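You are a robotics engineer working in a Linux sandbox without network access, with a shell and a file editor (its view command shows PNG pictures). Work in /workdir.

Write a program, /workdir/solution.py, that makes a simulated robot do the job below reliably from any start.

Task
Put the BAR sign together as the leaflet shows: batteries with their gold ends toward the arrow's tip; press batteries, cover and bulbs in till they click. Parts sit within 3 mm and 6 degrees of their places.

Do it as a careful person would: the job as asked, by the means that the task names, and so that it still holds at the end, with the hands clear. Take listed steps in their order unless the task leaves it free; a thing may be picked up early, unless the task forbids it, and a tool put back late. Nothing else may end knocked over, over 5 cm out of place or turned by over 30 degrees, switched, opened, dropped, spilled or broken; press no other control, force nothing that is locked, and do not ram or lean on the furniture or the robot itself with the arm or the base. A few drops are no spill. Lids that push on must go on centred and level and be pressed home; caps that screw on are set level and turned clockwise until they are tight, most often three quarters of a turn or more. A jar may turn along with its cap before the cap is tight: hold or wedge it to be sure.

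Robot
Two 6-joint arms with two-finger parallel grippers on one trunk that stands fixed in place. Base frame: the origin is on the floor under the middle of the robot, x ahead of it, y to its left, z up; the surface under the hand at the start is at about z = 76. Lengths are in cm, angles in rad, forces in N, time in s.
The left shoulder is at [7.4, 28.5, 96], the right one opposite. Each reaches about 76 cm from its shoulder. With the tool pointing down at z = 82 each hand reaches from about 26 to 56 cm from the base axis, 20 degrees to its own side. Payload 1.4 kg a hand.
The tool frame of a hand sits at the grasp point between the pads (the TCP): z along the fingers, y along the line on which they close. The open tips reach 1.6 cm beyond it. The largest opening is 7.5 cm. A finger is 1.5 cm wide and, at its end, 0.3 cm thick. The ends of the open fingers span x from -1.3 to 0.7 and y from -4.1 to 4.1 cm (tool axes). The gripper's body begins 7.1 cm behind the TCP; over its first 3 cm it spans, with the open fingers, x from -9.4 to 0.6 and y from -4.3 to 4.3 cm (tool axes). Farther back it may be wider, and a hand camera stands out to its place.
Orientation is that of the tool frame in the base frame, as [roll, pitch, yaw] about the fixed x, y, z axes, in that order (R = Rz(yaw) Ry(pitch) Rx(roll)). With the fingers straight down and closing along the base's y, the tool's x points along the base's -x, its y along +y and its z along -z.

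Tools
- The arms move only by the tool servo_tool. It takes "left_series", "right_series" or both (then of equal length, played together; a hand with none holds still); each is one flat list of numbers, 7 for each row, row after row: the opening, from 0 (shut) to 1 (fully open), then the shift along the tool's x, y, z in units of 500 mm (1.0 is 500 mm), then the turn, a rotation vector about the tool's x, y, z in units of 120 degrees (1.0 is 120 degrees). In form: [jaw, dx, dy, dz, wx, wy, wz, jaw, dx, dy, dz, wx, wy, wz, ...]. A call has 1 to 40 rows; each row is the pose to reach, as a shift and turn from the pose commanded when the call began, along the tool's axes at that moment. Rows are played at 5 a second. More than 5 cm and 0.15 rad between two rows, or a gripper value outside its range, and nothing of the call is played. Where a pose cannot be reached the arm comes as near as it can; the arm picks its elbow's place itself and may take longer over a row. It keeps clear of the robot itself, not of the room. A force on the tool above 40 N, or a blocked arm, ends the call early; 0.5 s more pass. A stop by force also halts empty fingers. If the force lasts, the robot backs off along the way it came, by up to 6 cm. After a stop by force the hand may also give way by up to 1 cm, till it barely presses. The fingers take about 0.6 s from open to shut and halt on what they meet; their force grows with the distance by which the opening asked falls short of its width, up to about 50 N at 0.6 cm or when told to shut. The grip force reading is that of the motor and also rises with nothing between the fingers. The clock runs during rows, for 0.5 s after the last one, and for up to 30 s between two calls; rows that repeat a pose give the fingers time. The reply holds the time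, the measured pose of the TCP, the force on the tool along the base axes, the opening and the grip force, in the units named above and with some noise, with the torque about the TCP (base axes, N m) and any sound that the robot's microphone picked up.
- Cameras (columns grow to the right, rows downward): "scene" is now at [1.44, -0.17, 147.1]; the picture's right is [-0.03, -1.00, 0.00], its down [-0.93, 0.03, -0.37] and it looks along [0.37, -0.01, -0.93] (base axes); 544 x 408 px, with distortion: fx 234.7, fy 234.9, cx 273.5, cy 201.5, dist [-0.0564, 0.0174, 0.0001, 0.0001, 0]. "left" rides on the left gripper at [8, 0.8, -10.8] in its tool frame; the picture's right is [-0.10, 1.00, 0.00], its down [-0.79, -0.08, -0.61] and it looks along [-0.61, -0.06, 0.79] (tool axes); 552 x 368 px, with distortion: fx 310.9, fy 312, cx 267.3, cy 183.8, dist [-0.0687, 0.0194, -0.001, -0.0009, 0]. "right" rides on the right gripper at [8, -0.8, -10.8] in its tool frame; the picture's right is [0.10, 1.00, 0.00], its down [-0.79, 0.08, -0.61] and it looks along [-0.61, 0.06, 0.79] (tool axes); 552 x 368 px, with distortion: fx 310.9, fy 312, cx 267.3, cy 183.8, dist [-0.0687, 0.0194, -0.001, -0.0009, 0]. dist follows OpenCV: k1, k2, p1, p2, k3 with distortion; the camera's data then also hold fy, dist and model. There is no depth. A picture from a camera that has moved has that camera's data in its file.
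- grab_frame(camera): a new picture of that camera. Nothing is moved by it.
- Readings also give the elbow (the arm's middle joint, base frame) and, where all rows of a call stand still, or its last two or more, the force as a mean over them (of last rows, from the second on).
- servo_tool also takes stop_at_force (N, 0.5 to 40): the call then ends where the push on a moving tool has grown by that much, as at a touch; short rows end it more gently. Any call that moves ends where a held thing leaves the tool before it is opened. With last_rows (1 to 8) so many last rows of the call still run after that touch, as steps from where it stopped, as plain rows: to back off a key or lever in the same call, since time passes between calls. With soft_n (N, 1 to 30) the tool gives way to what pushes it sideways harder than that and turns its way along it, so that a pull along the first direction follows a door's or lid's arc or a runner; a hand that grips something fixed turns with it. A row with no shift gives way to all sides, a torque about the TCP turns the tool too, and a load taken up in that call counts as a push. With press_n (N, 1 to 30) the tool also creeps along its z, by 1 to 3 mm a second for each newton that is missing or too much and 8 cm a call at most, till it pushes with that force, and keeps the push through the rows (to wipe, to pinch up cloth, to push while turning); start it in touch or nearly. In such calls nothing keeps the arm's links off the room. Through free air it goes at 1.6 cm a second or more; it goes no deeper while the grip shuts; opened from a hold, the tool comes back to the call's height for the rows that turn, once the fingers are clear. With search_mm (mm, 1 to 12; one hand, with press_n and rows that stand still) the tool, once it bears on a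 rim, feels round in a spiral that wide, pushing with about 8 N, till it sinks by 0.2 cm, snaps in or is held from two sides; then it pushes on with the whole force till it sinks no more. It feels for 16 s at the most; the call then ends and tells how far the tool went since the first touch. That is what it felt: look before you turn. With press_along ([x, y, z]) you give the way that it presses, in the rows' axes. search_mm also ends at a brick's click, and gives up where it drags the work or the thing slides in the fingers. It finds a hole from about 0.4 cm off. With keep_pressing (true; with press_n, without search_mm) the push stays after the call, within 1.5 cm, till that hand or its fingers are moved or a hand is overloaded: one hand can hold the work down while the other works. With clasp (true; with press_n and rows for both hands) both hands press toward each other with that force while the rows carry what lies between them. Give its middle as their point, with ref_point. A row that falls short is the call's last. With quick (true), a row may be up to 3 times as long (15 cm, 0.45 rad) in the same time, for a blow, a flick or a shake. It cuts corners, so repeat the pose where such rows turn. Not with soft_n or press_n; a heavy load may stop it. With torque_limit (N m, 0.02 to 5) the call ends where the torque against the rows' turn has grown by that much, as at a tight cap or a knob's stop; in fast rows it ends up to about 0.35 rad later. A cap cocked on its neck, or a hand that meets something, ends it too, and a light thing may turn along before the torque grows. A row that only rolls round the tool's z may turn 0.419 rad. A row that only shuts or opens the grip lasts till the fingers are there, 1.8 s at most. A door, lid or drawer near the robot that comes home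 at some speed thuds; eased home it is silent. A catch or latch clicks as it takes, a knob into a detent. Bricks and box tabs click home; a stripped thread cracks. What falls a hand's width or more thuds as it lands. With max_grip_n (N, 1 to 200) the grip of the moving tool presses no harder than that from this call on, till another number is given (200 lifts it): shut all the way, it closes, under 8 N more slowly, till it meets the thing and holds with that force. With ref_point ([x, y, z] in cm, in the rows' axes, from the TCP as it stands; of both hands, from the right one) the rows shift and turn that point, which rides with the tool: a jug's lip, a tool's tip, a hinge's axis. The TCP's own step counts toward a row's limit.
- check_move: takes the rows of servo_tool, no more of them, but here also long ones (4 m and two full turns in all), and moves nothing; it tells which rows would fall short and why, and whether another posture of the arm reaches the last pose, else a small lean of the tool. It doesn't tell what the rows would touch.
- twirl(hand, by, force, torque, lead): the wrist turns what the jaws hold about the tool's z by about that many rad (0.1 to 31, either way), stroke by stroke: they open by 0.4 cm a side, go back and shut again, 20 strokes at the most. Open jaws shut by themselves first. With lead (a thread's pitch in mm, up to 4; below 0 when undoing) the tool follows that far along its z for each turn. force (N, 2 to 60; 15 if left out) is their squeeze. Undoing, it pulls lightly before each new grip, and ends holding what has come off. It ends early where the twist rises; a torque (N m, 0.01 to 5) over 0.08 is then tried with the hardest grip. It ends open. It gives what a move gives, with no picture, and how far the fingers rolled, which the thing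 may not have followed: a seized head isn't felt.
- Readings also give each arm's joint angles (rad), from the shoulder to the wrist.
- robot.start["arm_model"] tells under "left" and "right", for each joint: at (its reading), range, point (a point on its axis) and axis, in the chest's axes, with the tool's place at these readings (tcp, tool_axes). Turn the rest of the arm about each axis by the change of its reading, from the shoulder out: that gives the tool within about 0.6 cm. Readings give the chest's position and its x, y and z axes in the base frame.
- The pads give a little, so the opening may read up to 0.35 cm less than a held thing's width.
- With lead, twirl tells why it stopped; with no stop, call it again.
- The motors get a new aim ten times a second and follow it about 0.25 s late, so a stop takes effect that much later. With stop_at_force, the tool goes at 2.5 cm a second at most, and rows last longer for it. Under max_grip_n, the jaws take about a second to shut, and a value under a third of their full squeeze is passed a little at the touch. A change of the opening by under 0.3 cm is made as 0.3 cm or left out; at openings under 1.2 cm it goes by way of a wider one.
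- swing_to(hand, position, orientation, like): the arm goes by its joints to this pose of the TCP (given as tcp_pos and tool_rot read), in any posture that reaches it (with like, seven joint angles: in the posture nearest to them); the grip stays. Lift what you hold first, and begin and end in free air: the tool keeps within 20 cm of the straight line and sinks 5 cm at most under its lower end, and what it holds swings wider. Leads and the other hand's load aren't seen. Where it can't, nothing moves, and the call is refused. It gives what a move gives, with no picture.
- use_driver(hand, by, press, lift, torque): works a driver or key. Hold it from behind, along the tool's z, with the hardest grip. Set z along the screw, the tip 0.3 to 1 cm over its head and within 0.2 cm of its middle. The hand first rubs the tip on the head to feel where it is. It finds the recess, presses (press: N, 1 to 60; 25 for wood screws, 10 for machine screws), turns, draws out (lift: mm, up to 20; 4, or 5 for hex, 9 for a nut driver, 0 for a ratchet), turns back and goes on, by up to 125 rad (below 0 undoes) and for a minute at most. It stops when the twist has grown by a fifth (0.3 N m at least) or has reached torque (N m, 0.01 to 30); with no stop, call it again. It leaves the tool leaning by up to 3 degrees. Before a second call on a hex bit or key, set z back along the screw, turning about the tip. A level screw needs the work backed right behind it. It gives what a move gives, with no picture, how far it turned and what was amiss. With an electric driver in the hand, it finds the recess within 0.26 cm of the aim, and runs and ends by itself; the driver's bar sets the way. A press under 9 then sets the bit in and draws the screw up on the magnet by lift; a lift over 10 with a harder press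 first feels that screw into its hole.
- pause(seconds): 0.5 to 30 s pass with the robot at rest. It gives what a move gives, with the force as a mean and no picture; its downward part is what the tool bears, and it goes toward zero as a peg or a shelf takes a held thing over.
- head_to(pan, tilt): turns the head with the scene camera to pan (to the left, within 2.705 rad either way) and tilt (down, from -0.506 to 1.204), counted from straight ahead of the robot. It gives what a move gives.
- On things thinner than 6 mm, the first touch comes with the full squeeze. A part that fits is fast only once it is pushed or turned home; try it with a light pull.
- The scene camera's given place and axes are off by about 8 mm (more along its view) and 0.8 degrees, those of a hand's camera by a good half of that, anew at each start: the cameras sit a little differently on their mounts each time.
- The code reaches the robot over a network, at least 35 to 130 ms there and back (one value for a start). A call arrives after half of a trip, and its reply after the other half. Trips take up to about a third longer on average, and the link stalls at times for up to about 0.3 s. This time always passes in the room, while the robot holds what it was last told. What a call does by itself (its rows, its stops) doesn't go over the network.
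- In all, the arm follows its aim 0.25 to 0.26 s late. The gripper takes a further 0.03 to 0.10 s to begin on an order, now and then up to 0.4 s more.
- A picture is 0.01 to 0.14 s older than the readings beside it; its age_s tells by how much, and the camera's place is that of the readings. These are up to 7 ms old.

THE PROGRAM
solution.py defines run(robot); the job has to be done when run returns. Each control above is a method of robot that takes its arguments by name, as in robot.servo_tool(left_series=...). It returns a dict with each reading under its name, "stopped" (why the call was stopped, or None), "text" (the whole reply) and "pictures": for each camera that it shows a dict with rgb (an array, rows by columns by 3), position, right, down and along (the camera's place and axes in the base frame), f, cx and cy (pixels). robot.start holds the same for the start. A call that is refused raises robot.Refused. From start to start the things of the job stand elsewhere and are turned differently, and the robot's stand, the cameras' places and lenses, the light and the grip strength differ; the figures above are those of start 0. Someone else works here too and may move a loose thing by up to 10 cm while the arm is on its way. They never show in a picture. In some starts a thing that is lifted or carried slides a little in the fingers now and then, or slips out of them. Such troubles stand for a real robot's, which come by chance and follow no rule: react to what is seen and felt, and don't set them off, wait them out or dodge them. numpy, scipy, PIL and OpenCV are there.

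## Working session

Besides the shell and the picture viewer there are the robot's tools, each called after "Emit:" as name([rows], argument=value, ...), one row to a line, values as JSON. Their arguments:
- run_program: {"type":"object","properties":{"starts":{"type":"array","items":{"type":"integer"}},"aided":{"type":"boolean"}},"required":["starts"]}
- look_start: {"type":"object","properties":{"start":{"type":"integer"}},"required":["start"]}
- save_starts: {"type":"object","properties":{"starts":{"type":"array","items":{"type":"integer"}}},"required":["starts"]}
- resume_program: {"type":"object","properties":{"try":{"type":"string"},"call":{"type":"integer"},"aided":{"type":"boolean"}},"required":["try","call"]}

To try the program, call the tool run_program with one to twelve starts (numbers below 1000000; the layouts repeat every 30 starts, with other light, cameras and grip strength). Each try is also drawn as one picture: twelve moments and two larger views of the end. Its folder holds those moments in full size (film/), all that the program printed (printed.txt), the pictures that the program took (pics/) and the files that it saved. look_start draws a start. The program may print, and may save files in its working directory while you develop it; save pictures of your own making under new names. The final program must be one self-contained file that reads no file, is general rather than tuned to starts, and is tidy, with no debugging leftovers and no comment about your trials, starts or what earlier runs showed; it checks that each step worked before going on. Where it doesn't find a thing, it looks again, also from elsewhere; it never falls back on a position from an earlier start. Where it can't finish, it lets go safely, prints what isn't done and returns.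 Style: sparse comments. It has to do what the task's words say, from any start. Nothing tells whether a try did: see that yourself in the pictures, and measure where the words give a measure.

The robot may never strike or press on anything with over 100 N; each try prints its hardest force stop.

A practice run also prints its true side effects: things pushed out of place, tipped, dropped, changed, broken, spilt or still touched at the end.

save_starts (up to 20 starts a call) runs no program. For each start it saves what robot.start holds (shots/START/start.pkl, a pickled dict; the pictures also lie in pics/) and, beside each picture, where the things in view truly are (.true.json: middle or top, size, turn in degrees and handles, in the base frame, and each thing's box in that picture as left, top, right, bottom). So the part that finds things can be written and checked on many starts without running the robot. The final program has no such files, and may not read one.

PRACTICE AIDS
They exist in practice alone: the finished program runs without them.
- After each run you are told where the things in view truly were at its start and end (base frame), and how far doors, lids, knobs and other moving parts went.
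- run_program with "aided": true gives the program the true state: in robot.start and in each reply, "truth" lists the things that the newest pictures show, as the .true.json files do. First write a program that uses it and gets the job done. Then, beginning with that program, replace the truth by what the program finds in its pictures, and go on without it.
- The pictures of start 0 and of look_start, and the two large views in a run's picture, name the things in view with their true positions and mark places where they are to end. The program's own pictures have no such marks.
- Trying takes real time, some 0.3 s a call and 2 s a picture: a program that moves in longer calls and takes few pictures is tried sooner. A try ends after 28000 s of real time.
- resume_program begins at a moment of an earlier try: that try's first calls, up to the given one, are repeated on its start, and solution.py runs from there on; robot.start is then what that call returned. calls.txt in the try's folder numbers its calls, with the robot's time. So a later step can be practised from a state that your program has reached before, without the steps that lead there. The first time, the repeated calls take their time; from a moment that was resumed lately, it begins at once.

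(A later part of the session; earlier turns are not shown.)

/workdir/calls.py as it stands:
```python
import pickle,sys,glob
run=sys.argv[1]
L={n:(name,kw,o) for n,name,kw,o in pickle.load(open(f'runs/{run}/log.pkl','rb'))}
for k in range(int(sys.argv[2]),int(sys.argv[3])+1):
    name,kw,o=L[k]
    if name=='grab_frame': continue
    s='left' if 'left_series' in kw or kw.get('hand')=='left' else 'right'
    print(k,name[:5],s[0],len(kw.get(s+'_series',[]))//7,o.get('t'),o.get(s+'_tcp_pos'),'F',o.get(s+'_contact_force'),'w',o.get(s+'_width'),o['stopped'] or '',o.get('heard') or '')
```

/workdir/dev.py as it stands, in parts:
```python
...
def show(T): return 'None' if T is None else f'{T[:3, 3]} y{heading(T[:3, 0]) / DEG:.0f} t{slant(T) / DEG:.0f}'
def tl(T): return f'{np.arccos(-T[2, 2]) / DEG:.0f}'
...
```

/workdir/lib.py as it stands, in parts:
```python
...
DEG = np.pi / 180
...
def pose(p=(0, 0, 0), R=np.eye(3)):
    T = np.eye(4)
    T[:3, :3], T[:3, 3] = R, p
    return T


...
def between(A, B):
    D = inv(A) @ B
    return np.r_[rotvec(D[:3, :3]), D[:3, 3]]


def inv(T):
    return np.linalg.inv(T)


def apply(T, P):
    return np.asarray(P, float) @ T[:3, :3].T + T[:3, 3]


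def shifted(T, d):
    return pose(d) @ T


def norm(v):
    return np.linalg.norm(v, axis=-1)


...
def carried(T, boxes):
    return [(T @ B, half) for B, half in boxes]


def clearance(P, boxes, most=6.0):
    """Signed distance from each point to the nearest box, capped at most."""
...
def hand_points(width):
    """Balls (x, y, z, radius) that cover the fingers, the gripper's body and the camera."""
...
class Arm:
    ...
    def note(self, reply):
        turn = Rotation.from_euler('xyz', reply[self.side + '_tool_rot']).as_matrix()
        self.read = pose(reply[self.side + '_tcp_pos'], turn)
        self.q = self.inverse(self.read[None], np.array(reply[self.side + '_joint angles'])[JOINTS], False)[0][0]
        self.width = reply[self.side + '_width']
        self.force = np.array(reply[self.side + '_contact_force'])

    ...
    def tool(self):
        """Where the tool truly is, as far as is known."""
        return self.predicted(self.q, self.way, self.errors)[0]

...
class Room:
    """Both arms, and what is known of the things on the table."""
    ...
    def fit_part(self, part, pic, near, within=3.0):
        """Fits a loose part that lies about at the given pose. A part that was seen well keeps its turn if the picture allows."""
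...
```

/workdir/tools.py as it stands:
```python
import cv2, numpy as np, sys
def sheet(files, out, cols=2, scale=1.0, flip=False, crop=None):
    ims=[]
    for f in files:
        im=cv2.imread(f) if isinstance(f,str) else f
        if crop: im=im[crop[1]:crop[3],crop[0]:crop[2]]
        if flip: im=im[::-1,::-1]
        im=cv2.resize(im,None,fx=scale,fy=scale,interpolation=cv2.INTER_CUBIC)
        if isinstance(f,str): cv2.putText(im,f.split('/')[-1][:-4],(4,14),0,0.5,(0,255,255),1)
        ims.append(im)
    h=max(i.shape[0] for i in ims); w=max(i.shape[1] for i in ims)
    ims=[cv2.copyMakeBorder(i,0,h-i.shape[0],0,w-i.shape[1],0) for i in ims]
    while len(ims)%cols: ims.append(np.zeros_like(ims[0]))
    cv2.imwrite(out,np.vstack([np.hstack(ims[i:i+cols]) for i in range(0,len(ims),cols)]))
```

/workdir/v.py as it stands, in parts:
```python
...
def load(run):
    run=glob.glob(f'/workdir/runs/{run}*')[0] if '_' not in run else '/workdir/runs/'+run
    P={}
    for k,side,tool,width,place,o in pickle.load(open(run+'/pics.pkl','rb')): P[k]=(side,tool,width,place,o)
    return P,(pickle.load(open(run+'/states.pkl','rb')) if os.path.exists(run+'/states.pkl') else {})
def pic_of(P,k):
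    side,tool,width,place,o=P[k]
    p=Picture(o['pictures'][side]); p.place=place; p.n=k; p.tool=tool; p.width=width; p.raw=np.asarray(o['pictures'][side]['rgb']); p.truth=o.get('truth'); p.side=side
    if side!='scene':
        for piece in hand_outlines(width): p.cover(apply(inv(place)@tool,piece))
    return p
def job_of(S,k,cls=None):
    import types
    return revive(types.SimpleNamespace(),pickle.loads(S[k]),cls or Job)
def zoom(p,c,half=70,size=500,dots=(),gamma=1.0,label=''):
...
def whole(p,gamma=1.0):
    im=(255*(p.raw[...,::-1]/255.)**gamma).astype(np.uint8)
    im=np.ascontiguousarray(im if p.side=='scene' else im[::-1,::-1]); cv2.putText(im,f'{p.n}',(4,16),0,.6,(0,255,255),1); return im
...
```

View /workdir/v/a.png

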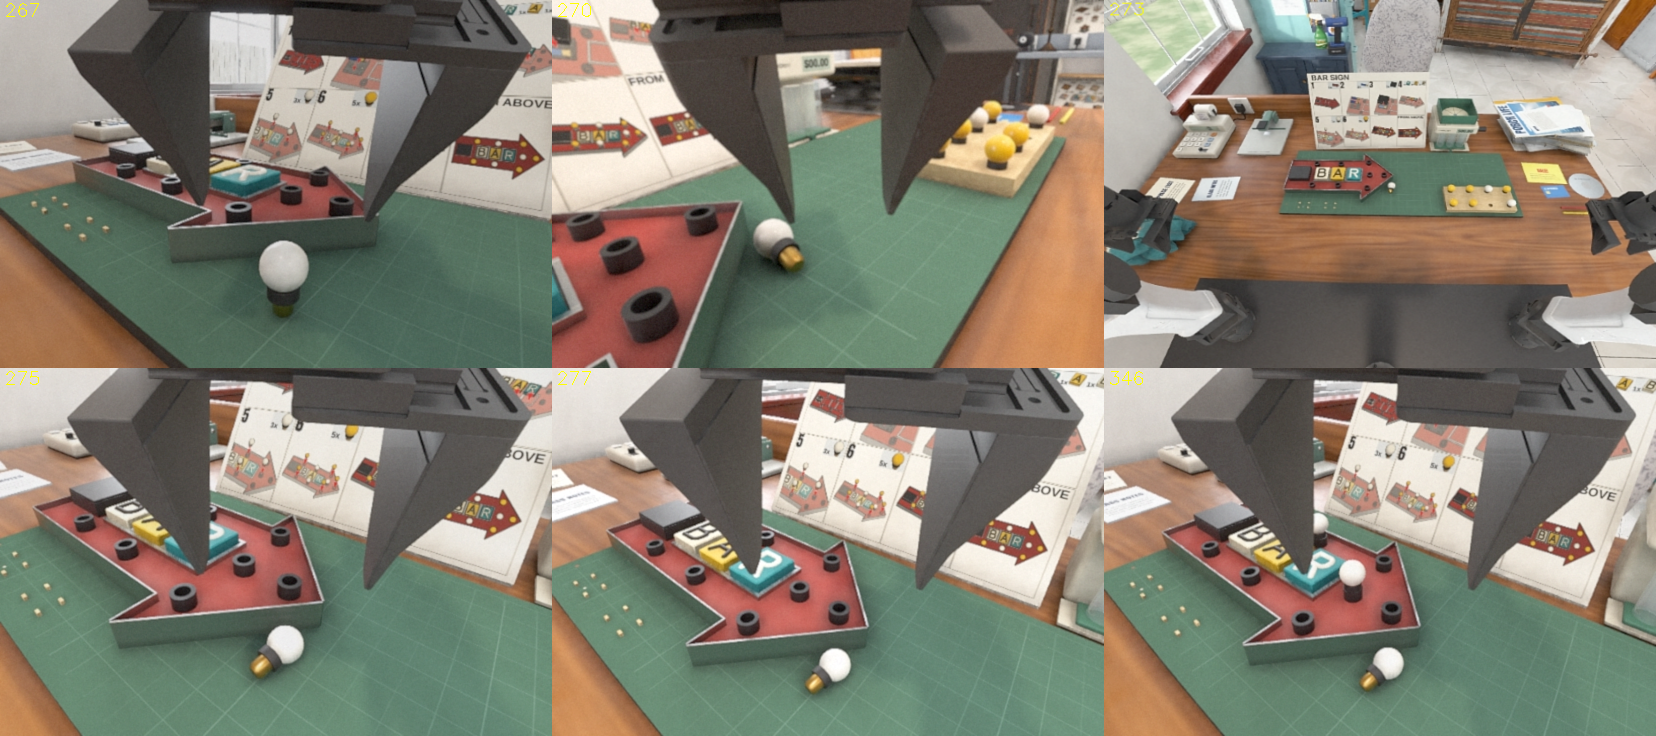

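```bash
cd /workdir && python3 - <<'E'
from v import *
P,S=load('032_start30')
for k in (243,246,252,259,261,267,270):
    o=P[k][4]; tool=P[k][1]
    T=[t for t in o['truth'] if t['name']=='white globe bulb' and norm(np.array(t['centre'])-tool[:3,3])<12]
    j=job_of(S,k)
    print(k,tl(tool),[(t['centre'],t['yaw'],t['tilt']) for t in T], None if j.grip is None else show(tool@j.grip))
E
python3 calls.py 032_start30 262 271
echo; awk '$1>=78 && $1<=208 || /Trying/' runs/032_start34/out.txt | sed 's/  */ /g' | cut -c1-150 | head -40
```

```text
243 0 [([43.9, -33.5, 83.3], -90.0, 1), ([49.7, -33.5, 79.9], -90.0, 0), ([43.9, -39.5, 79.9], -90.0, 0)] [ 43.07 -34.11  84.24] y0 t0
246 2 [([34.4, -17.7, 79.7], 106.0, 5)] [ 33.86 -18.29  80.81] y-165 t0
252 11 [([34.1, -16.7, 77.1], 80.0, 78)] None
259 43 [([34.5, -16.4, 80.6], 66.0, 78)] [ 33.57 -16.08  81.22] y115 t78
261 34 [([45.5, -1.7, 81.0], 16.0, 2)] [44.96 -2.36 81.83] y30 t0
267 35 [([45.8, -1.6, 79.2], 16.0, 0)] None
270 30 [([51.2, -2.4, 78.3], 52.0, 77)] None
262 servo r 11 470.6 [45.16, -2.33, 80.29] F [-3.7, 0.0, 3.0] w 2.3  
263 servo r 3 471.8 [45.15, -2.32, 80.32] F [0.4, 0.6, 1.4] w 2.3  
264 servo r 4 473.4 [45.14, -2.33, 80.31] F [0.8, -0.4, 1.4] w 3.09  
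265 servo r 3 474.6 [45.31, -2.27, 84.33] F [-0.9, 0.2, -1.1] w 3.09  
266 servo r 4 476.3 [45.29, -2.27, 84.52] F [-1.8, -0.6, -0.3] w 7.48  
268 servo r 27 482.9 [21.13, -47.05, 98.79] F [1.3, -0.3, 0.4] w 7.48  
269 servo l 31 489.7 [45.27, -1.76, 84.25] F [-0.3, 0.5, 1.0] w 4.08  
271 servo l 3 491.0 [45.35, -1.81, 87.19] F [0.1, 0.0, -0.5] w 4.08  

78 board [56.13 -5.73 77.2 ] y-91 t0 sign [56.84 14.94 77.2 ] y-91 t0
78 AUDIT [0.86 0.88]
78 ADVANCE cover [-13.27 0. ] t 139 real 171
80 spot cover 82/1.00 [ 71. -39.92 78.34] y59 t16 T[71.0, -39.7, 78.1] y59 t15
82 spot tile A 104/1.00 [ 58. -30.36 78.6 ] y88 t1 T[58.2, -30.6, 78.2] y88 t0
84 spot tile R 125/0.98 [ 57.44 -43.45 78.46] y173 t1 T[57.5, -43.5, 78.2] y173 t0
84 plan cover 19.8 right tilt 46 span 7.0 direct False
86 spot cover 75/0.91 [ 70.56 -39.17 78.87] y59 t15 T[71.0, -39.7, 78.1] y59 t15
88 spot cover 78/0.95 [ 70.62 -39.34 78.82] y59 t15 T[71.0, -39.7, 78.1] y59 t15
90 landed [ 0.69 -0.2 2.31]
Trying again: a finger met something.
91 REVIEW
93 board [56.13 -5.73 77.2 ] y-91 t0 sign [56.85 14.94 77.2 ] y-91 t0
93 AUDIT [0.86 0.88]
93 ADVANCE cover [-13.27 0. ] t 169 real 198
95 spot cover 74/1.00 [ 71.08 -40.07 78.2 ] y-122 t16 T[71.0, -39.7, 78.1] y59 t15
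97 spot tile A 104/1.00 [ 58.06 -30.41 78.61] y88 t1 T[58.2, -30.6, 78.2] y88 t0
99 spot tile R 122/0.96 [ 57.56 -43.67 78.34] y173 t1 T[57.5, -43.5, 78.2] y173 t0
99 plan cover 24.3 right tilt 46 span 7.0 direct False
101 spot cover 78/0.95 [ 70.39 -39.13 78.8 ] y-121 t15 T[71.0, -39.7, 78.1] y59 t15
103 spot cover 78/0.95 [ 70.63 -39.49 78.73] y-121 t15 T[71.0, -39.7, 78.1] y59 t15
105 landed [0.48 0.02 2.25]
Trying again: a finger met something.
106 REVIEW
108 board [56.13 -5.73 77.2 ] y-91 t0 sign [56.84 14.94 77.2 ] y-91 t0
108 AUDIT [0.86 0.89]
108 ADVANCE cover [-13.27 0. ] t 200 real 225
110 spot cover 82/1.00 [ 71.06 -40.08 78.29] y-122 t16 T[71.0, -39.7, 78.1] y59 t15
112 spot tile A 104/1.00 [ 58.07 -30.44 78.67] y88 t1 T[58.2, -30.6, 78.2] y88 t0
114 spot tile R 125/0.98 [ 57.53 -43.64 78.35] y173 t0 T[57.5, -43.5, 78.2] y173 t0
114 plan cover 27.6 right tilt 46 span 7.0 direct False
116 spot cover 77/0.94 [ 70.5 -39.09 78.9 ] y-121 t15 T[71.0, -39.7, 78.1] y59 t15
118 spot cover 74/0.90 [ 70.62 -39.38 78.74] y-121 t15 T[71.0, -39.7, 78.1] y59 t15
120 spot cover 77/0.94 [ 70.53 -39.13 78.89] y-122 t15 T[71.0, -39.7, 78.1] y59 t15
122 landed [ 0.83 -0.64 3. ]
Trying again: a finger met something.
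123 REVIEW
125 board [56.13 -5.73 77.2 ] y-91 t0 sign [56.84 14.94 77.2 ] y-91 t0
125 AUDIT [0.87 0.89]
125 ADVANCE cover [-13.27 0. ] t 231 real 253
```

```bash
cd /workdir && awk '$1>=30 && $1<=114 || /Trying/' runs/032_start39/out.txt | sed 's/  */ /g' | cut -c1-175 | head -42
```

```text
31 calibrated right 6
31 ADVANCE battery [-13.27 1.49] t 63 real 64
34 spot battery 58/0.85 [39.49 21.28 76.6 ] y145 t1 T[40.1, 20.9, 76.7] y145 t0
36 spot battery 57/0.84 [41.5 11.08 76.79] y142 t2 T[42.2, 10.7, 76.7] y141 t0
38 spot battery 59/0.87 [41.51 11.03 76.74] y142 t2 T[42.2, 10.7, 76.7] y141 t0
38 plan battery 10.3 left tilt 0 span 1.4 direct True
40 spot battery nofit T[39.7, 28.9, 76.7] y136 t137
Trying again: the battery is not where it was.
40 REVIEW
42 board [ 59.92 -10.06 77.2 ] y-89 t0 sign [60.29 10.65 77.2 ] y-90 t0
42 AUDIT []
42 ADVANCE battery [-13.27 1.49] t 83 real 85
44 spot battery 64/0.94 [38.91 29.39 76.71] y136 t1 T[39.7, 28.9, 76.7] y136 t137
44 plan battery 9.9 left tilt 0 span 1.4 direct True
46 spot battery 62/0.91 [38.81 29.28 76.62] y136 t1 T[39.7, 28.9, 76.7] y136 t137
47 landed [0.01 0.03 0.05]
50 held 24/0.89 d[-0. -0.02 -0.15] [ 0. -1. -0.1] w1.3 at [ 0.08 -0.02 1.2 ]
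53 obs [-0.4 0.14 3.27] [ 0.2 0.9 -0.3] sign 135/0.97 held 24/0.92 d[ 0.03 0.01 -0.04] [-0. -0.1 0.1] w1.3 T[62.0, 23.4, 83.3] y-91 t152
55 obs [-0.08 0.08 1.82] [0.1 0.2 0. ] sign 137/1.00 held 24/0.92 d[-0.01 -0.01 0.01] [-0. -0.1 0. ] w1.3 T[62.3, 23.4, 81.9] y-90 t153
58 obs [-0.04 0.15 0.35] [0.4 0.1 0.4] sign 133/0.99 held 18/0.90 d[-0.04 0.01 0.01] [ 0. -0.2 -0. ] w1.3 T[62.4, 23.4, 80.4] y-90 t153
63 pressed False
66 obs [0.07 0.13 0.07] [ 1.1 3.3 -2.2] sign 135/0.96 held 17/0.81 d[ 0.01 -0.01 0.01] [-0. -0.1 0.3] w1.3 T[61.3, 23.5, 80.2] y-90 t151
69 obs [0.05 0.13 0.08] [ 0.9 1. -0.9] sign 136/0.99 held 15/0.79 d[ 0. 0.01 -0.01] [ 0. -0.5 -0.3] w1.3 T[60.8, 23.6, 80.2] y-88 t153
74 pressed False
77 obs [0.07 0.11 0.05] [ 0.9 3.7 -2.2] sign 134/0.96 held 14/0.74 d[ 0.02 -0.01 0.03] [-0. -0.4 0.3] w1.3 T[59.4, 23.7, 80.1] y-86 t152
80 obs [0.06 0.11 0.06] [ 0.8 1.6 -1.9] sign 132/0.96 held 16/0.73 d[ 0. 0. -0.] [-0. -0. 0.2] w1.3 T[58.6, 23.7, 80.1] y-84 t154
 82 servo l 6 [58.48 24.5 80.89] F [-0.1 -0.8 16.7] w 1.3 snap
82 pressed True
87 ADVANCE battery [-13.27 -1.49] t 155 real 229
89 spot battery 56/0.82 [41.6 11.03 76.64] y142 t0 T[42.2, 10.7, 76.7] y141 t0
91 spot battery 58/0.85 [41.46 11.05 76.78] y142 t1 T[42.2, 10.7, 76.7] y141 t0
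91 plan battery 6.0 left tilt 1 span 1.4 direct True
93 spot battery 58/0.85 [41.4 11.09 76.76] y142 t0 T[42.2, 10.7, 76.7] y141 t0
94 landed [-0.15 0.04 -0.05]
97 held 22/0.85 d[-0.06 -0.01 -0.03] [-0. 0.3 0.1] w1.3 at [-0.11 -0.01 1.22]
100 obs [-0.07 -0. 3.55] [-0.1 -0. -0.3] sign 140/0.97 held 26/1.00 d[ 0.02 0. -0.02] [ 0. -0.1 0.1] w1.3 T[55.5, 23.2, 83.6] y-83 t1
102 obs [-0.08 -0.02 1.78] [ 0.2 0. -0.3] sign 132/0.99 held 24/0.92 d[-0. -0. 0.01] [0. 0. 0.2] w1.3 T[55.5, 23.2, 81.8] y-83 t1
105 obs [-0.08 0.1 0.41] [0.1 0.3 0. ] sign 133/0.99 held 17/0.94 d[-0.02 0. 0.01] [ 0. -0.1 0.1] w1.3 T[55.5, 23.3, 80.5] y-82 t1
 107 servo l 5 [55.91 24.02 80.85] F [ 1.1 0.3 14.3] w 1.3 snap
107 pressed True
112 REVIEW
114 board [ 59.92 -10.06 77.2 ] y-89 t0 sign [58.14 10.85 77.2 ] y-82 t0
```

```bash
cd /workdir && awk '$1>=30 && $1<=214 || /Trying/' runs/032_start45/out.txt | sed 's/  */ /g' | cut -c1-175 | head -75
```

```text
30 calibrated right 6
30 ADVANCE battery [-13.27 1.49] t 60 real 60
33 spot battery 65/0.96 [40.86 25.52 76.69] y92 t4 T[40.4, 25.4, 76.7] y94 t0
35 spot battery 62/0.91 [46.39 15.94 78. ] y-173 t1 T[46.1, 16.0, 77.9] y-172 t0
35 plan battery 7.9 left tilt 12 span 1.4 direct True
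37 spot battery 60/0.88 [40.73 25.37 76.65] y93 t0 T[40.4, 25.4, 76.7] y94 t0
38 landed [-0.1 -0.14 -0.08]
41 held 28/1.00 d[-0.06 -0.04 -0.12] [-0.1 -0.2 -0.7] w1.3 at [ 0.23 -0.04 1.17]
44 obs [-1.29 0.24 3.07] [0.1 0.3 0.2] sign 131/0.97 held 28/1.00 d[ 0.01 -0.01 -0.02] [ 0. -0.4 0.2] w1.3 T[61.1, 33.5, 83.1] y-90 t6
46 obs [-0.49 0.23 2.46] [ 0. -0. 0.6] sign 131/0.97 held 27/0.96 d[-0.02 0. 0.03] [-0. -0.2 -0.2] w1.3 T[61.9, 33.5, 82.5] y-90 t6
48 obs [-0.28 0.2 1.51] [0.4 0.3 0. ] sign 137/0.99 held 24/0.86 d[-0.01 -0.02 0.02] [-0. -0.3 0. ] w1.3 T[62.1, 33.4, 81.6] y-90 t6
Trying again: a pose is out of reach.
49 set down 
51 held 28/1.00 d[ 0. 0.03 -0.01] [-0. 0.5 -0.2] w1.3 at [ 0.22 -0.04 1.18]
57 spot battery 58/0.85 [34.67 3.81 76.88] y-135 t1 T[34.5, 3.7, 76.7] y-135 t0
57 REVIEW
59 board [60.7 -0.65 77.2 ] y-91 t0 sign [61.39 20.04 77.2 ] y-90 t0
59 AUDIT []
59 ADVANCE battery [-13.27 1.49] t 117 real 124
61 spot battery 60/0.88 [34.59 3.64 77.1 ] y-135 t0 T[34.5, 3.7, 76.7] y-135 t0
63 spot battery 65/0.96 [46.41 16.05 77.99] y-173 t1 T[46.1, 16.0, 77.9] y-172 t0
63 plan battery 7.2 left tilt 10 span 1.4 direct True
65 spot battery 65/0.96 [34.48 3.46 77.01] y-136 t5 T[34.5, 3.7, 76.7] y-135 t0
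66 landed [ 0.09 -0.04 0.12]
69 held 32/1.00 d[ 0.02 -0.07 0.01] [-0.1 -0.3 -0.7] w1.3 at [ 0.17 -0.07 1.53]
71 obs [-0.94 0.41 3.04] [1. 0.7 0.6] sign 144/0.94 held 31/0.97 d[ 0.03 0.03 -0.03] [-0. 0.7 -0.3] w1.3 T[61.5, 34.0, 83.2] y-89 t13
73 obs [-0.47 0.11 2.17] [ 0.4 0.6 -0.2] sign 132/0.92 held 31/0.97 d[ 0. -0.01 0. ] [0.1 0.3 0.3] w1.3 T[62.0, 33.7, 82.3] y-90 t13
75 obs [-0.07 -0.01 1.87] [-0.2 -0.1 0. ] sign 130/0.93 held 31/0.97 d[-0. 0. -0.] [-0. -0.3 -0.1] w1.3 T[62.4, 33.6, 82.0] y-90 t14
78 obs [0.05 0.01 0.84] [ 3.1 -0.1 0.6] sign 114/0.91 held 30/1.00 d[-0.05 0. -0. ] [0.1 2.8 0.2] w1.3 T[62.5, 33.6, 81.0] y-89 t14
83 pressed False
86 obs [-0.14 -0.13 1.94] [9.9 0.3 2.2] sign 135/0.91 held 25/1.00 d[-0.14 0.01 -0.19] [ 0.1 10.2 -0.2] w1.3 T[62.2, 33.6, 82.2] y-88 t16
89 obs [-0.1 0.18 0.93] [ 1.1 -0.2 0.1] sign 165/0.92 held 22/0.92 d[-0.01 -0. -0.01] [0.1 1.2 0.2] w1.3 T[62.2, 34.0, 81.1] y-89 t13
94 pressed False
97 obs [-0.29 0.33 1.43] [-0.2 0.6 0. ] sign 173/0.88 held nofit d[0. 0. 0.] [0. 0. 0.] w1.31 T[62.0, 34.2, 81.8] y-87 t19
99 obs [-0.03 0.36 1.98] [ 0.1 -0.1 0.2] sign 185/0.90 held nofit d[0. 0. 0.] [0. 0. 0.] w1.31 T[62.2, 34.2, 82.4] y-86 t20
101 obs [-0.14 0.23 1.76] [-0.1 0.1 0.3] sign 186/0.92 held nofit d[0. 0. 0.] [0. 0. 0.] w1.31 T[62.1, 34.1, 82.1] y-86 t20
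104 obs [-0.08 0.19 0.25] [ 0.5 0.4 -0.2] sign 145/0.91 held 7/0.58 d[0. 0. 0.] [0. 0. 0.] w1.31 T[62.2, 34.0, 80.6] y-87 t20
109 pressed False
112 obs [-0.3 -0.09 1.39] [-0.2 1. 0. ] sign 184/0.92 held nofit d[0. 0. 0.] [0. 0. 0.] w1.31 T[61.9, 33.7, 81.8] y-86 t20
114 obs [0.02 0.01 2.51] [ 0.2 -0.3 0.1] sign 195/0.89 held nofit d[0. 0. 0.] [0. 0. 0.] w1.31 T[62.2, 33.8, 82.9] y-86 t21
117 obs [-0.07 -0.07 0.13] [-0.1 0.7 0.2] sign 144/0.91 held nofit d[0. 0. 0.] [0. 0. 0.] w1.31 T[62.1, 33.8, 80.5] y-86 t20
122 pressed False
125 obs [-0.1 0.06 1.74] [-0. 0.4 -0.1] sign 189/0.92 held nofit d[0. 0. 0.] [0. 0. 0.] w1.31 T[62.0, 33.9, 82.2] y-86 t21
128 obs [-0.07 0.07 0.14] [0. 0.4 0.2] sign 141/0.89 held nofit d[0. 0. 0.] [0. 0. 0.] w1.31 T[62.0, 33.9, 80.6] y-86 t21
133 pressed False
136 obs [-0.43 -0.04 0.75] [-0.3 1.1 -0.1] sign 170/0.89 held nofit d[0. 0. 0.] [0. 0. 0.] w1.31 T[61.7, 33.8, 81.2] y-86 t20
138 obs [-0.27 0.2 1.57] [-0. 0.3 0.3] sign 180/0.91 held nofit d[0. 0. 0.] [0. 0. 0.] w1.31 T[61.8, 34.0, 82.0] y-86 t21
140 obs [-0.04 0.14 1.8 ] [-0.3 -0.1 -0.2] sign 189/0.93 held nofit d[0. 0. 0.] [0. 0. 0.] w1.31 T[62.1, 34.0, 82.2] y-86 t21
143 obs [-0.08 0.29 0.19] [0.2 0.5 0.1] sign 135/0.88 held nofit d[0. 0. 0.] [0. 0. 0.] w1.31 T[62.0, 34.1, 80.6] y-86 t21
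148 pressed False
151 obs [-0.17 0.18 1.69] [-0.1 0.5 0.3] sign 185/0.92 held nofit d[0. 0. 0.] [0. 0. 0.] w1.31 T[61.9, 34.0, 82.1] y-85 t21
153 obs [-0.22 0.12 1.4 ] [0.2 0.4 0.2] sign 180/0.91 held nofit d[0. 0. 0.] [0. 0. 0.] w1.31 T[61.9, 33.9, 81.8] y-85 t21
155 obs [-0.06 0.04 1.86] [-0. 0.3 0.3] sign 189/0.91 held nofit d[0. 0. 0.] [0. 0. 0.] w1.31 T[62.0, 33.9, 82.3] y-85 t21
158 obs [ 0.01 -0.39 0.13] [-0.2 0.4 -0.6] sign 155/0.91 held 8/0.62 d[0. 0. 0.] [0. 0. 0.] w1.31 T[62.0, 33.5, 80.6] y-86 t21
163 pressed False
166 obs [-0.27 0.24 1.48] [-0.1 0.5 0.2] sign 179/0.90 held nofit d[0. 0. 0.] [0. 0. 0.] w1.31 T[61.8, 34.1, 81.9] y-85 t21
168 obs [-0.12 0.21 1.85] [-0.1 0.1 0.3] sign 186/0.91 held nofit d[0. 0. 0.] [0. 0. 0.] w1.31 T[61.9, 34.1, 82.3] y-85 t21
171 obs [-0.06 0.05 0.14] [ 0.3 0.5 -0.1] sign 143/0.91 held nofit d[0. 0. 0.] [0. 0. 0.] w1.31 T[62.0, 33.9, 80.6] y-86 t21
176 pressed False
Trying again: the battery does not go in.
178 set down 
180 held nofit d[0. 0. 0.] [0. 0. 0.] w1.31 at [ 0. -0.04 1.29]
186 spot battery 59/0.87 [34.39 7.48 77.02] y23 t1 T[34.2, 7.4, 76.7] y23 t0
186 REVIEW
188 board [60.7 -0.65 77.2 ] y-91 t0 sign [61.2 20.13 77.2 ] y-90 t0
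188 AUDIT []
188 ADVANCE battery [-13.27 1.49] t 321 real 561
190 spot battery 61/0.90 [34.5 7.38 76.86] y22 t1 T[34.2, 7.4, 76.7] y23 t0
192 spot battery 62/0.91 [46.41 16.05 78.01] y-173 t1 T[46.1, 16.0, 77.9] y-172 t0
192 plan battery 9.0 left tilt 1 span 1.4 direct True
194 spot battery 65/0.96 [34.33 7.37 77. ] y22 t0 T[34.2, 7.4, 76.7] y23 t0
195 landed [-0.06 0.03 -0.05]
198 held 29/1.00 d[ 0.05 -0.05 -0.12] [ 0. -0.4 -0.4] w1.31 at [ 0.11 -0.05 1.13]
200 obs [-0.71 0.1 3.73] [0.7 0. 0.8] sign 124/0.93 held 30/1.00 d[ 0.01 0.02 -0.02] [ 0. 0.7 -0.2] w1.31 T[61.4, 33.6, 83.7] y-88 t12
202 obs [-0.4 -0.04 2.22] [-0.6 0.6 0. ] sign 116/0.93 held 29/0.97 d[ 0. 0. -0.] [-0. -0.4 0. ] w1.31 T[61.7, 33.5, 82.2] y-89 t11
```

```bash
cd /workdir && awk '$1>=125 && $1<=208' runs/032_start34/out.txt | grep -v "spot tile\|board\|AUDIT\|REVIEW" | sed 's/  */ /g' | cut -c1-150; python3 calls.py 032_start34 85 92; python3 v.py 032_start34 80 86 88 93 103 120
```

```text
125 ADVANCE cover [-13.27 0. ] t 231 real 253
127 spot cover 79/1.00 [ 71.1 -40.02 78.19] y-122 t16 T[71.0, -39.7, 78.1] y59 t15
131 plan cover 28.3 right tilt 46 span 7.0 direct False
133 spot cover 76/0.93 [ 70.5 -39.05 78.91] y-121 t15 T[71.0, -39.7, 78.1] y59 t15
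135 spot cover 77/0.94 [ 70.65 -39.43 78.75] y-121 t15 T[71.0, -39.7, 78.1] y59 t15
137 landed [ 0.46 -0.34 1.97]
140 ADVANCE cover [-13.27 0. ] t 262 real 279
142 spot cover 78/0.99 [ 71.11 -40.07 78.22] y-122 t16 T[71.0, -39.7, 78.1] y59 t15
146 plan cover 31.0 right tilt 46 span 7.0 direct False
148 spot cover 75/0.91 [ 70.47 -39.05 78.92] y-121 t15 T[71.0, -39.7, 78.1] y59 t15
150 spot cover 76/0.93 [ 70.67 -39.28 78.83] y-121 t15 T[71.0, -39.7, 78.1] y59 t15
152 landed [ 0.62 -0.39 3.32]
155 ADVANCE cover [-13.27 0. ] t 292 real 304
157 spot cover 74/1.00 [ 71.12 -40.1 78.2 ] y-122 t16 T[71.0, -39.7, 78.1] y59 t15
161 plan cover 32.3 right tilt 46 span 7.0 direct False
163 spot cover 75/0.91 [ 70.5 -39.11 78.88] y-121 t15 T[71.0, -39.7, 78.1] y59 t15
165 spot cover 74/0.90 [ 70.84 -39.44 78.67] y-120 t15 T[71.0, -39.7, 78.1] y59 t15
167 landed [ 0.41 -0.13 1.46]
170 ADVANCE cover [-13.27 0. ] t 323 real 331
172 spot cover 80/0.99 [ 71.09 -40.05 78.25] y-122 t16 T[71.0, -39.7, 78.1] y59 t15
176 plan cover 35.4 right tilt 46 span 7.0 direct False
178 spot cover 74/0.90 [ 70.51 -39.05 78.93] y-121 t15 T[71.0, -39.7, 78.1] y59 t15
180 spot cover 79/0.96 [ 70.64 -39.39 78.8 ] y-121 t15 T[71.0, -39.7, 78.1] y59 t15
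182 landed [ 0.7 -0.12 2.74]
185 ADVANCE cover [-13.27 0. ] t 353 real 360
187 spot cover 82/1.00 [ 71.09 -40.01 78.26] y-122 t16 T[71.0, -39.7, 78.1] y59 t15
191 plan cover 35.8 right tilt 46 span 7.0 direct False
193 spot cover 77/0.94 [ 70.48 -38.99 79.04] y-121 t15 T[71.0, -39.7, 78.1] y59 t15
195 spot cover 73/0.89 [ 70.83 -39.41 78.66] y-120 t15 T[71.0, -39.7, 78.1] y59 t15
197 landed [ 0.04 -0.08 0.43]
200 held 77/0.97 d[ 0.08 -0.14 0.86] [3. 8.6 1.7] w6.58 at [ 0.52 -0.14 4.09]
200 set down 
202 held 77/0.97 d[ 0.01 0.02 -0.03] [-0.6 0. -0.5] w6.58 at [ 0.53 -0.12 4.06]
208 spot cover 61/1.00 [35.03 10.52 76.98] y-178 t1 T[34.3, 10.5, 77.0] y-177 t0
208 ADVANCE cover [-13.27 0. ] t 398 real 405
208 plan cover 1.7 left tilt 1 span 5.9 direct True
85 servo r 10 157.0 [69.35, -38.33, 83.09] F [-5.0, 0.9, 0.5] w 7.51  
87 servo r 3 158.5 [68.92, -37.68, 83.13] F [5.5, -0.6, 0.2] w 7.51  
89 servo r 7 160.7 [69.74, -38.15, 82.05] F [-1.7, 0.0, 5.4] w 7.45  
90 servo r 3 162.0 [69.79, -37.96, 82.03] F [-3.4, 0.5, 6.5] w 7.45  
91 servo r 4 163.5 [69.69, -37.91, 84.6] F [0.9, 0.4, -1.2] w 7.51  
92 servo r 26 169.3 [20.63, -47.26, 98.98] F [1.8, -1.3, 0.1] w 7.51  
```

View /workdir/v/a.png

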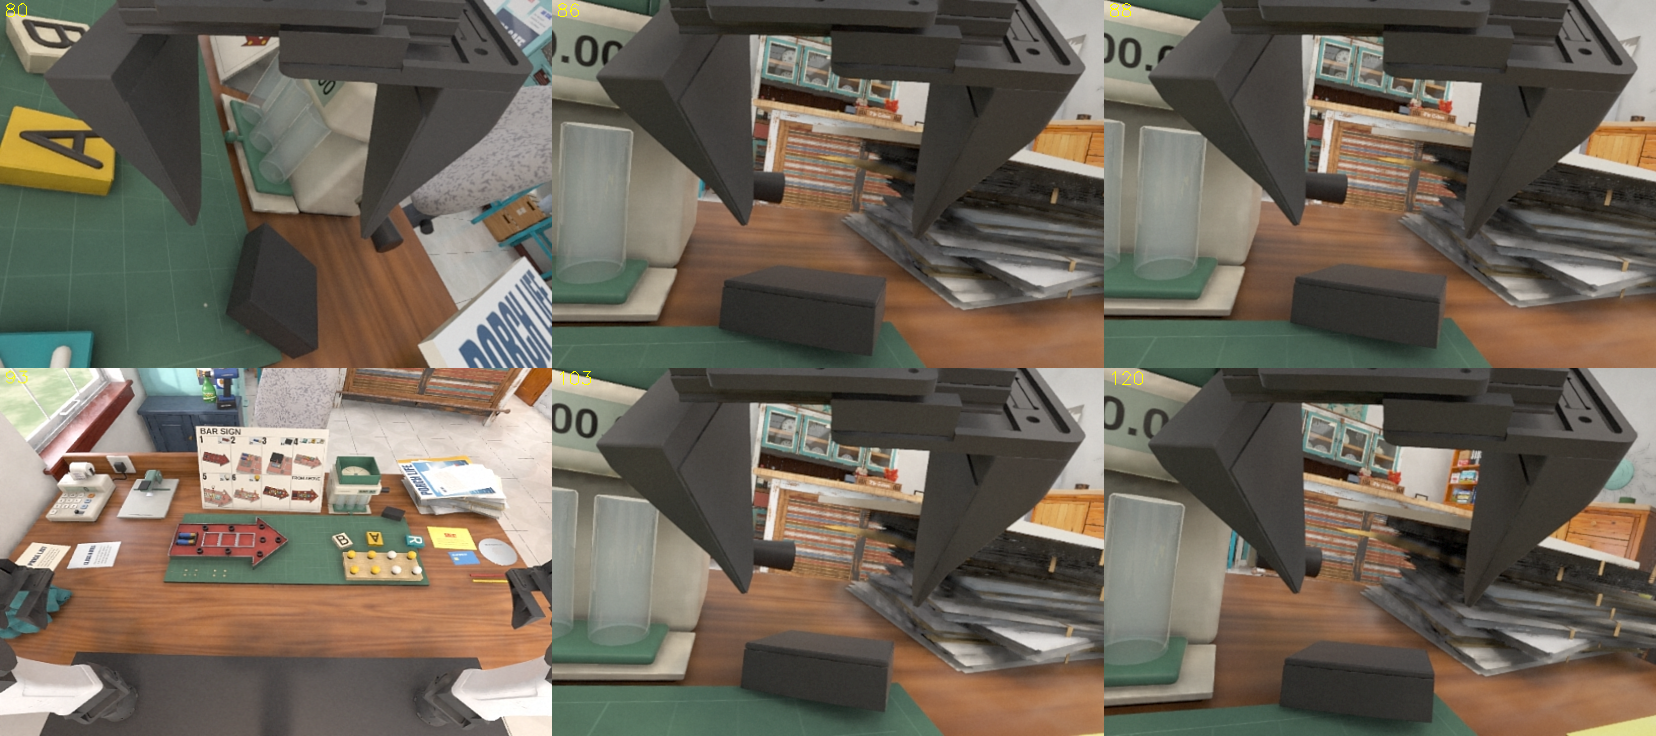

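```bash
cd /workdir && cat > t60.py <<'E'
from v import *
P,S=load('032_start34')
L={n:(name,kw,o) for n,name,kw,o in pickle.load(open('runs/032_start34/log.pkl','rb'))}
j0=job_of(S,84); j1=job_of(S,86)
cover0=j1.parts[2].pose.copy()   # from the steep view
print('steep',show(cover0))
for pk,stop in ((88,90),(103,105),(120,122),(135,137),(150,152),(165,167),(180,182),(195,197)):
    j=job_of(S,pk); arm=j.arms[1]; part=j.parts[2]
    p=pic_of(P,pk); fit=Room.fit_part(j,part,p,part.pose,1.5)
    seen=min((fit.pose@t for t in part.twins),key=lambda T:norm(between(cover0,T)))
    t0=arm.tool
    arm.note(L[stop][2]); tool=arm.tool
    shift=cover0[:3,3]-seen[:3,3]
    true=shifted(tool,shift)
    balls=hand_points(7.5); W=apply(true,balls[:,:3])
    out=[]
    for th in j.parts+[j.board]:
        T=cover0 if th is part else th.pose
        g=clearance(W,carried(T,th.solid))-balls[:,3]
        if g.min()<1.6: out.append(f'{getattr(th,"name","board")} {g.min():.2f} {balls[g.argmin(),:3]}')
    print(pk,'q',arm.q,'shift',shift,np.round(between(cover0,seen)[:3]/DEG,1),'cover in tool',(inv(true)@cover0)[:3,3],'F',arm.force,arm.width); print('     ',out)
E
python3 t60.py
```

```text
steep [ 71.   -39.92  78.34] y59 t16
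88 q [-0.07  1.18  0.78  0.44  1.83  0.18] shift [ 0.38 -0.58 -0.48] [-0.6  0.2  0.2] cover in tool [ 2.32 -0.19  3.95] F [-3.4  0.5  6.5] 7.45
      ['cover 1.47 [ 0.74 -3.75  1.6 ]']
103 q [-0.07  1.18  0.77  0.46  1.82  0.18] shift [ 0.36 -0.43 -0.39] [-0.5  0.2  0.1] cover in tool [ 2.07 -0.05  4.09] F [-8.8 -0.2  5.3] 7.48
      ['cover 1.34 [0.74 3.75 1.6 ]']
120 q [-0.03  1.22  0.68  0.54  2.04  0.33] shift [ 0.47 -0.79 -0.56] [-0.7  0.1 -0.1] cover in tool [2.86 0.46 4.59] F [-12.8  -1.4   6.4] 7.45
      []
135 q [-0.07  1.18  0.78  0.44  1.82  0.18] shift [ 0.35 -0.49 -0.41] [-0.6  0.1  0.3] cover in tool [1.9  0.02 3.85] F [-4.7 -0.1  6.8] 7.45
      ['cover 1.07 [0.74 3.75 1.6 ]']
150 q [-0.02  1.2   0.7   0.53  2.03  0.32] shift [ 0.33 -0.64 -0.49] [-0.9  0.2 -0. ] cover in tool [2.91 0.4  5.05] F [-9.6  0.   7.5] 7.45
      []
165 q [-0.08  1.19  0.78  0.43  1.81  0.16] shift [ 0.15 -0.48 -0.33] [-0.9  0.1  1.4] cover in tool [ 1.43 -0.21  3.62] F [-4.9 -1.2  5. ] 7.45
      ['cover 0.59 [0.74 3.75 1.6 ]']
180 q [-0.03  1.23  0.67  0.55  2.01  0.31] shift [ 0.36 -0.53 -0.46] [-0.8  0.2  0.1] cover in tool [2.42 0.27 4.7 ] F [-11.    0.7   7.7] 7.45
      []
195 q [-0.07  1.2   0.81  0.41  1.81  0.16] shift [ 0.17 -0.51 -0.33] [-1.1  0.   1.4] cover in tool [ 0.37 -0.24  3.2 ] F [-3.3 -1.1  3.2] 7.48
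      ['cover 0.15 [0.74 3.75 0.95]', 'tile A 0.93 [  8.5    0.85 -11.45]', 'board 1.60 [0.74 4.01 1.6 ]']
```

```bash
cd /workdir && cat >> t60.py <<'E'
    print('      tips',apply(true,[(0.7,-4,1.6),(0.7,4,1.6),(8.5,0,-11.45)]).ravel(), 'tilt',tl(true), 'torque',L[stop][2]['right_ft_torque'], 'dF', np.array(L[stop][2]['right_contact_force'])-L[stop+1][2]['right_contact_force'])
seen={}
for k in sorted(P)[:40]:
    for t in P[k][4].get('truth') or []:
        if 'centre' in t and t['centre'][1]<-15 and t['centre'][0]>60: seen[t['name']]=t
for t in seen.values(): print({k:v for k,v in t.items() if k!='box'})
E
python3 t60.py | grep -v "^[0-9]\|\['\|\[\]" | cut -c1-330; python3 - <<'E'
import pickle
L={n:(name,kw,o) for n,name,kw,o in pickle.load(open('/workdir/runs/032_start34/log.pkl','rb'))}
print(L[89][2]['text'][:900])
E
```

```text
steep [ 71.   -39.92  78.34] y59 t16
      tips [ 69.06 -42.97  81.44  72.   -35.56  80.73  56.75 -33.52  83.96] tilt 48 torque [0.43, -0.95, 0.58] dF [-4.3  0.1  7.7]
      tips [ 68.81 -43.02  81.38  71.72 -35.6   80.65  56.51 -33.61  84.1 ] tilt 48 torque [0.31, -0.61, 0.4] dF [-4.3 -0.6  6.7]
      tips [ 68.04 -42.73  82.44  72.38 -36.09  81.43  57.79 -30.95  84.21] tilt 51 torque [0.45, -0.96, 0.47] dF [ 2.8 -0.1  7.2]
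      tips [ 68.81 -43.12  81.11  71.74 -35.71  80.36  56.53 -33.68  83.77] tilt 48 torque [0.45, -1.11, 0.49] dF [-4.8  0.5  7.5]
      tips [ 67.86 -42.5   82.77  72.13 -35.81  81.74  57.49 -30.82  84.53] tilt 51 torque [0.4, -1.14, 0.47] dF [ 3.1 -0.7  9.2]
      tips [ 68.82 -42.95  80.58  71.58 -35.48  79.86  56.34 -33.79  83.3 ] tilt 48 torque [0.27, -1.07, 0.47] dF [-4.4 -1.3  6.2]
      tips [ 67.93 -42.5   82.17  72.12 -35.77  81.16  57.47 -30.95  84.2 ] tilt 50 torque [0.24, -1.01, 0.52] dF [-10.8   0.6   9. ]
      tips [ 68.43 -42.88  79.56  71.18 -35.41  78.78  55.99 -33.72  82.45] tilt 47 torque [0.24, -0.89, 0.34] dF [-5.1 -0.6  1.7]
{'name': 'battery cover', 'centre': [71.0, -39.7, 78.1], 'size': [6.7, 5.9, 2.1], 'yaw': 59.0, 'tilt': 15, 'foot_top_z': [76.0, 80.3]}
{'name': 'coin tube rack', 'centre': [74.6, -25.1, 80.4], 'handles': [[71.1, -25.1, 77.4]], 'moves': 'slides', 'axis': [-1.0, -0.01, 0.0], 'now': 0.0, 'shut_open': [0.0, 4.0]}
{'name': 'coin sorter crank', 'centre': [80.2, -35.7, 83.3], 'handles': [[80.2, -36.8, 82.0]], 'moves': 'turns', 'axis': [-0.01, 1.0, 0.0], 'pivot': [80.2, -32.6, 86.5], 'now': -0.0, 'shut_open': [0.0, 360.0]}
{'name': 'junk postcard', 'centre': [61.0, -58.0, 76.1], 'size': [14.0, 10.0, 0.1], 'yaw': -93.0, 'tilt': 0, 'foot_top_z': [76.0, 76.1]}
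t: 160.7
left_tcp_pos: [18.45, 48.42, 98.59]
left_tool_rot: [3.129, 0.059, -3.131]
left_contact_force: [0.6, 0.7, 1.4]
left_ft_torque: [0.03, -0.05, -0.02]
left_width: 7.48
left_gripper_force: 0.1
left_joint angles: [-0.855, -0.129, 0.0, 1.915, 1.307, 1.536, -0.845]
left_elbow: [5.1, 28.9, 122.2]
right_tcp_pos: [69.74, -38.15, 82.05]
right_tool_rot: [-3.051, 0.771, 2.829]
right_contact_force: [-1.7, 0.0, 5.4]
right_ft_torque: [0.38, -0.89, 0.49]
right_width: 7.45
right_gripper_force: 0.1
right_joint angles: [-0.073, 1.18, 0.0, 0.775, 0.445, 1.827, 0.176]
right_elbow: [32.32, -31.88, 106.11]
right joints allow a turn about the tool's z of: [1.92, -2.269]
chest position: [-0.03, 0.01, 96.01]
chest axes: [[1.0, 0.0, 0.0004], [0.0, 1.0, -0.0001], [-0.0004, 0.0001, 1.0]]
head pan, tilt: [0.0, 0.948]
```

```bash
cd /workdir && cat >> t60.py <<'E'
E
sed -i 's/^    print(.      tips.*$/    print("      body",apply(true,[(-9.4,4.3,-7.1),(-9.4,4.3,-10.1),(-9.4,-4.3,-7.1),(-4.6,5.8,-4.5),(-6.5,6.6,-6.3)]).ravel(), L[stop][2]["right_ft_torque"], L[stop+1][2]["right_ft_torque"])/' t60.py && python3 t60.py | grep body; python3 - <<'E'
from v import *
P,S=load('032_start34')
p=pic_of(P,93); q=pic_of(P,30); q2=pic_of(P,28)
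cv2.imwrite('v/a.png',np.hstack([zoom(p,(76,-28,85),60,600),cv2.resize(whole(q),(900,600))]))
E
```

```text
      body [ 72.78 -34.28  93.98  70.77 -33.29  95.97  69.62 -42.25  94.74  71.98 -32.87  88.56  72.29 -31.88  91.09] [0.43, -0.95, 0.58] [0.04, -0.02, 0.01]
      body [ 72.68 -34.35  93.89  70.69 -33.37  95.91  69.55 -42.32  94.68  71.8  -32.92  88.48  72.14 -31.94  91.01] [0.31, -0.61, 0.4] [0.08, -0.02, 0.09]
      body [ 73.23 -34.28  94.61  71.42 -32.81  96.51  68.56 -41.42  95.7   72.8  -33.02  89.11  73.26 -31.99  91.6 ] [0.45, -0.96, 0.47] [0.03, -0.08, 0.06]
      body [ 72.68 -34.43  93.6   70.69 -33.44  95.62  69.53 -42.39  94.4   71.82 -33.01  88.19  72.16 -32.03  90.72] [0.45, -1.11, 0.49] [0.01, -0.02, 0.0]
      body [ 72.98 -33.97  94.92  71.17 -32.52  96.81  68.39 -41.16  96.02  72.53 -32.73  89.41  72.99 -31.68  91.9 ] [0.4, -1.14, 0.47] [-0.03, -0.11, -0.03]
      body [ 72.51 -34.23  93.1   70.5  -33.29  95.12  69.54 -42.26  93.88  71.61 -32.81  87.69  71.93 -31.83  90.23] [0.27, -1.07, 0.47] [0.01, -0.07, -0.01]
      body [ 73.13 -34.05  94.34  71.33 -32.63  96.27  68.63 -41.29  95.43  72.59 -32.76  88.86  73.07 -31.73  91.35] [0.24, -1.01, 0.52] [-0.03, -0.02, -0.02]
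      body [ 72.31 -34.13  92.01  70.33 -33.19  94.06  69.36 -42.17  92.84  71.33 -32.72  86.61  71.69 -31.74  89.14] [0.24, -0.89, 0.34] [0.05, 0.1, 0.02]Traceback (most recent call last):
  File "<stdin>", line 3, in <module>
  File "/workdir/v.py", line 11, in pic_of
    side,tool,width,place,o=P[k]
                            ~^^^
KeyError: 30
```

```bash
cd /workdir && python3 - <<'E'
from v import *
P,S=load('032_start34')
print([k for k in P if k<80])
j=job_of(S,86)
ims=[]
for k in (29,31):
    if k in P:
        q=pic_of(P,k)
        dots=[(np.vstack([apply(j.board.pose,np.linspace(a,b,25)) for a,b in [((12,18,4),(12,18,22)),((27,18,4),(27,18,22)),((12,18,4),(27,18,4)),((12,18,14),(27,18,14))]]),(0,0,255))]
        ims.append(zoom(q,(74,-26,85),170,700,dots))
p=pic_of(P,93)
ims.append(zoom(p,(76,-28,85),45,700,dots))
cv2.imwrite('v/a.png',np.hstack(ims))
E
ls runs/032_start34/film
```

```text
[1, 2, 6, 8, 10, 12, 14, 16, 18, 21, 23, 25, 27, 29, 31, 34, 36, 40, 42, 44, 47, 54, 56, 58, 62, 64, 66, 69, 76, 78]
00_0s.png
01_58s.png
02_94s.png
03_139s.png
04_211s.png
05_292s.png
06_393s.png
07_550s.png
08_686s.png
09_852s.png
10_984s.png
11_1150s.png
```

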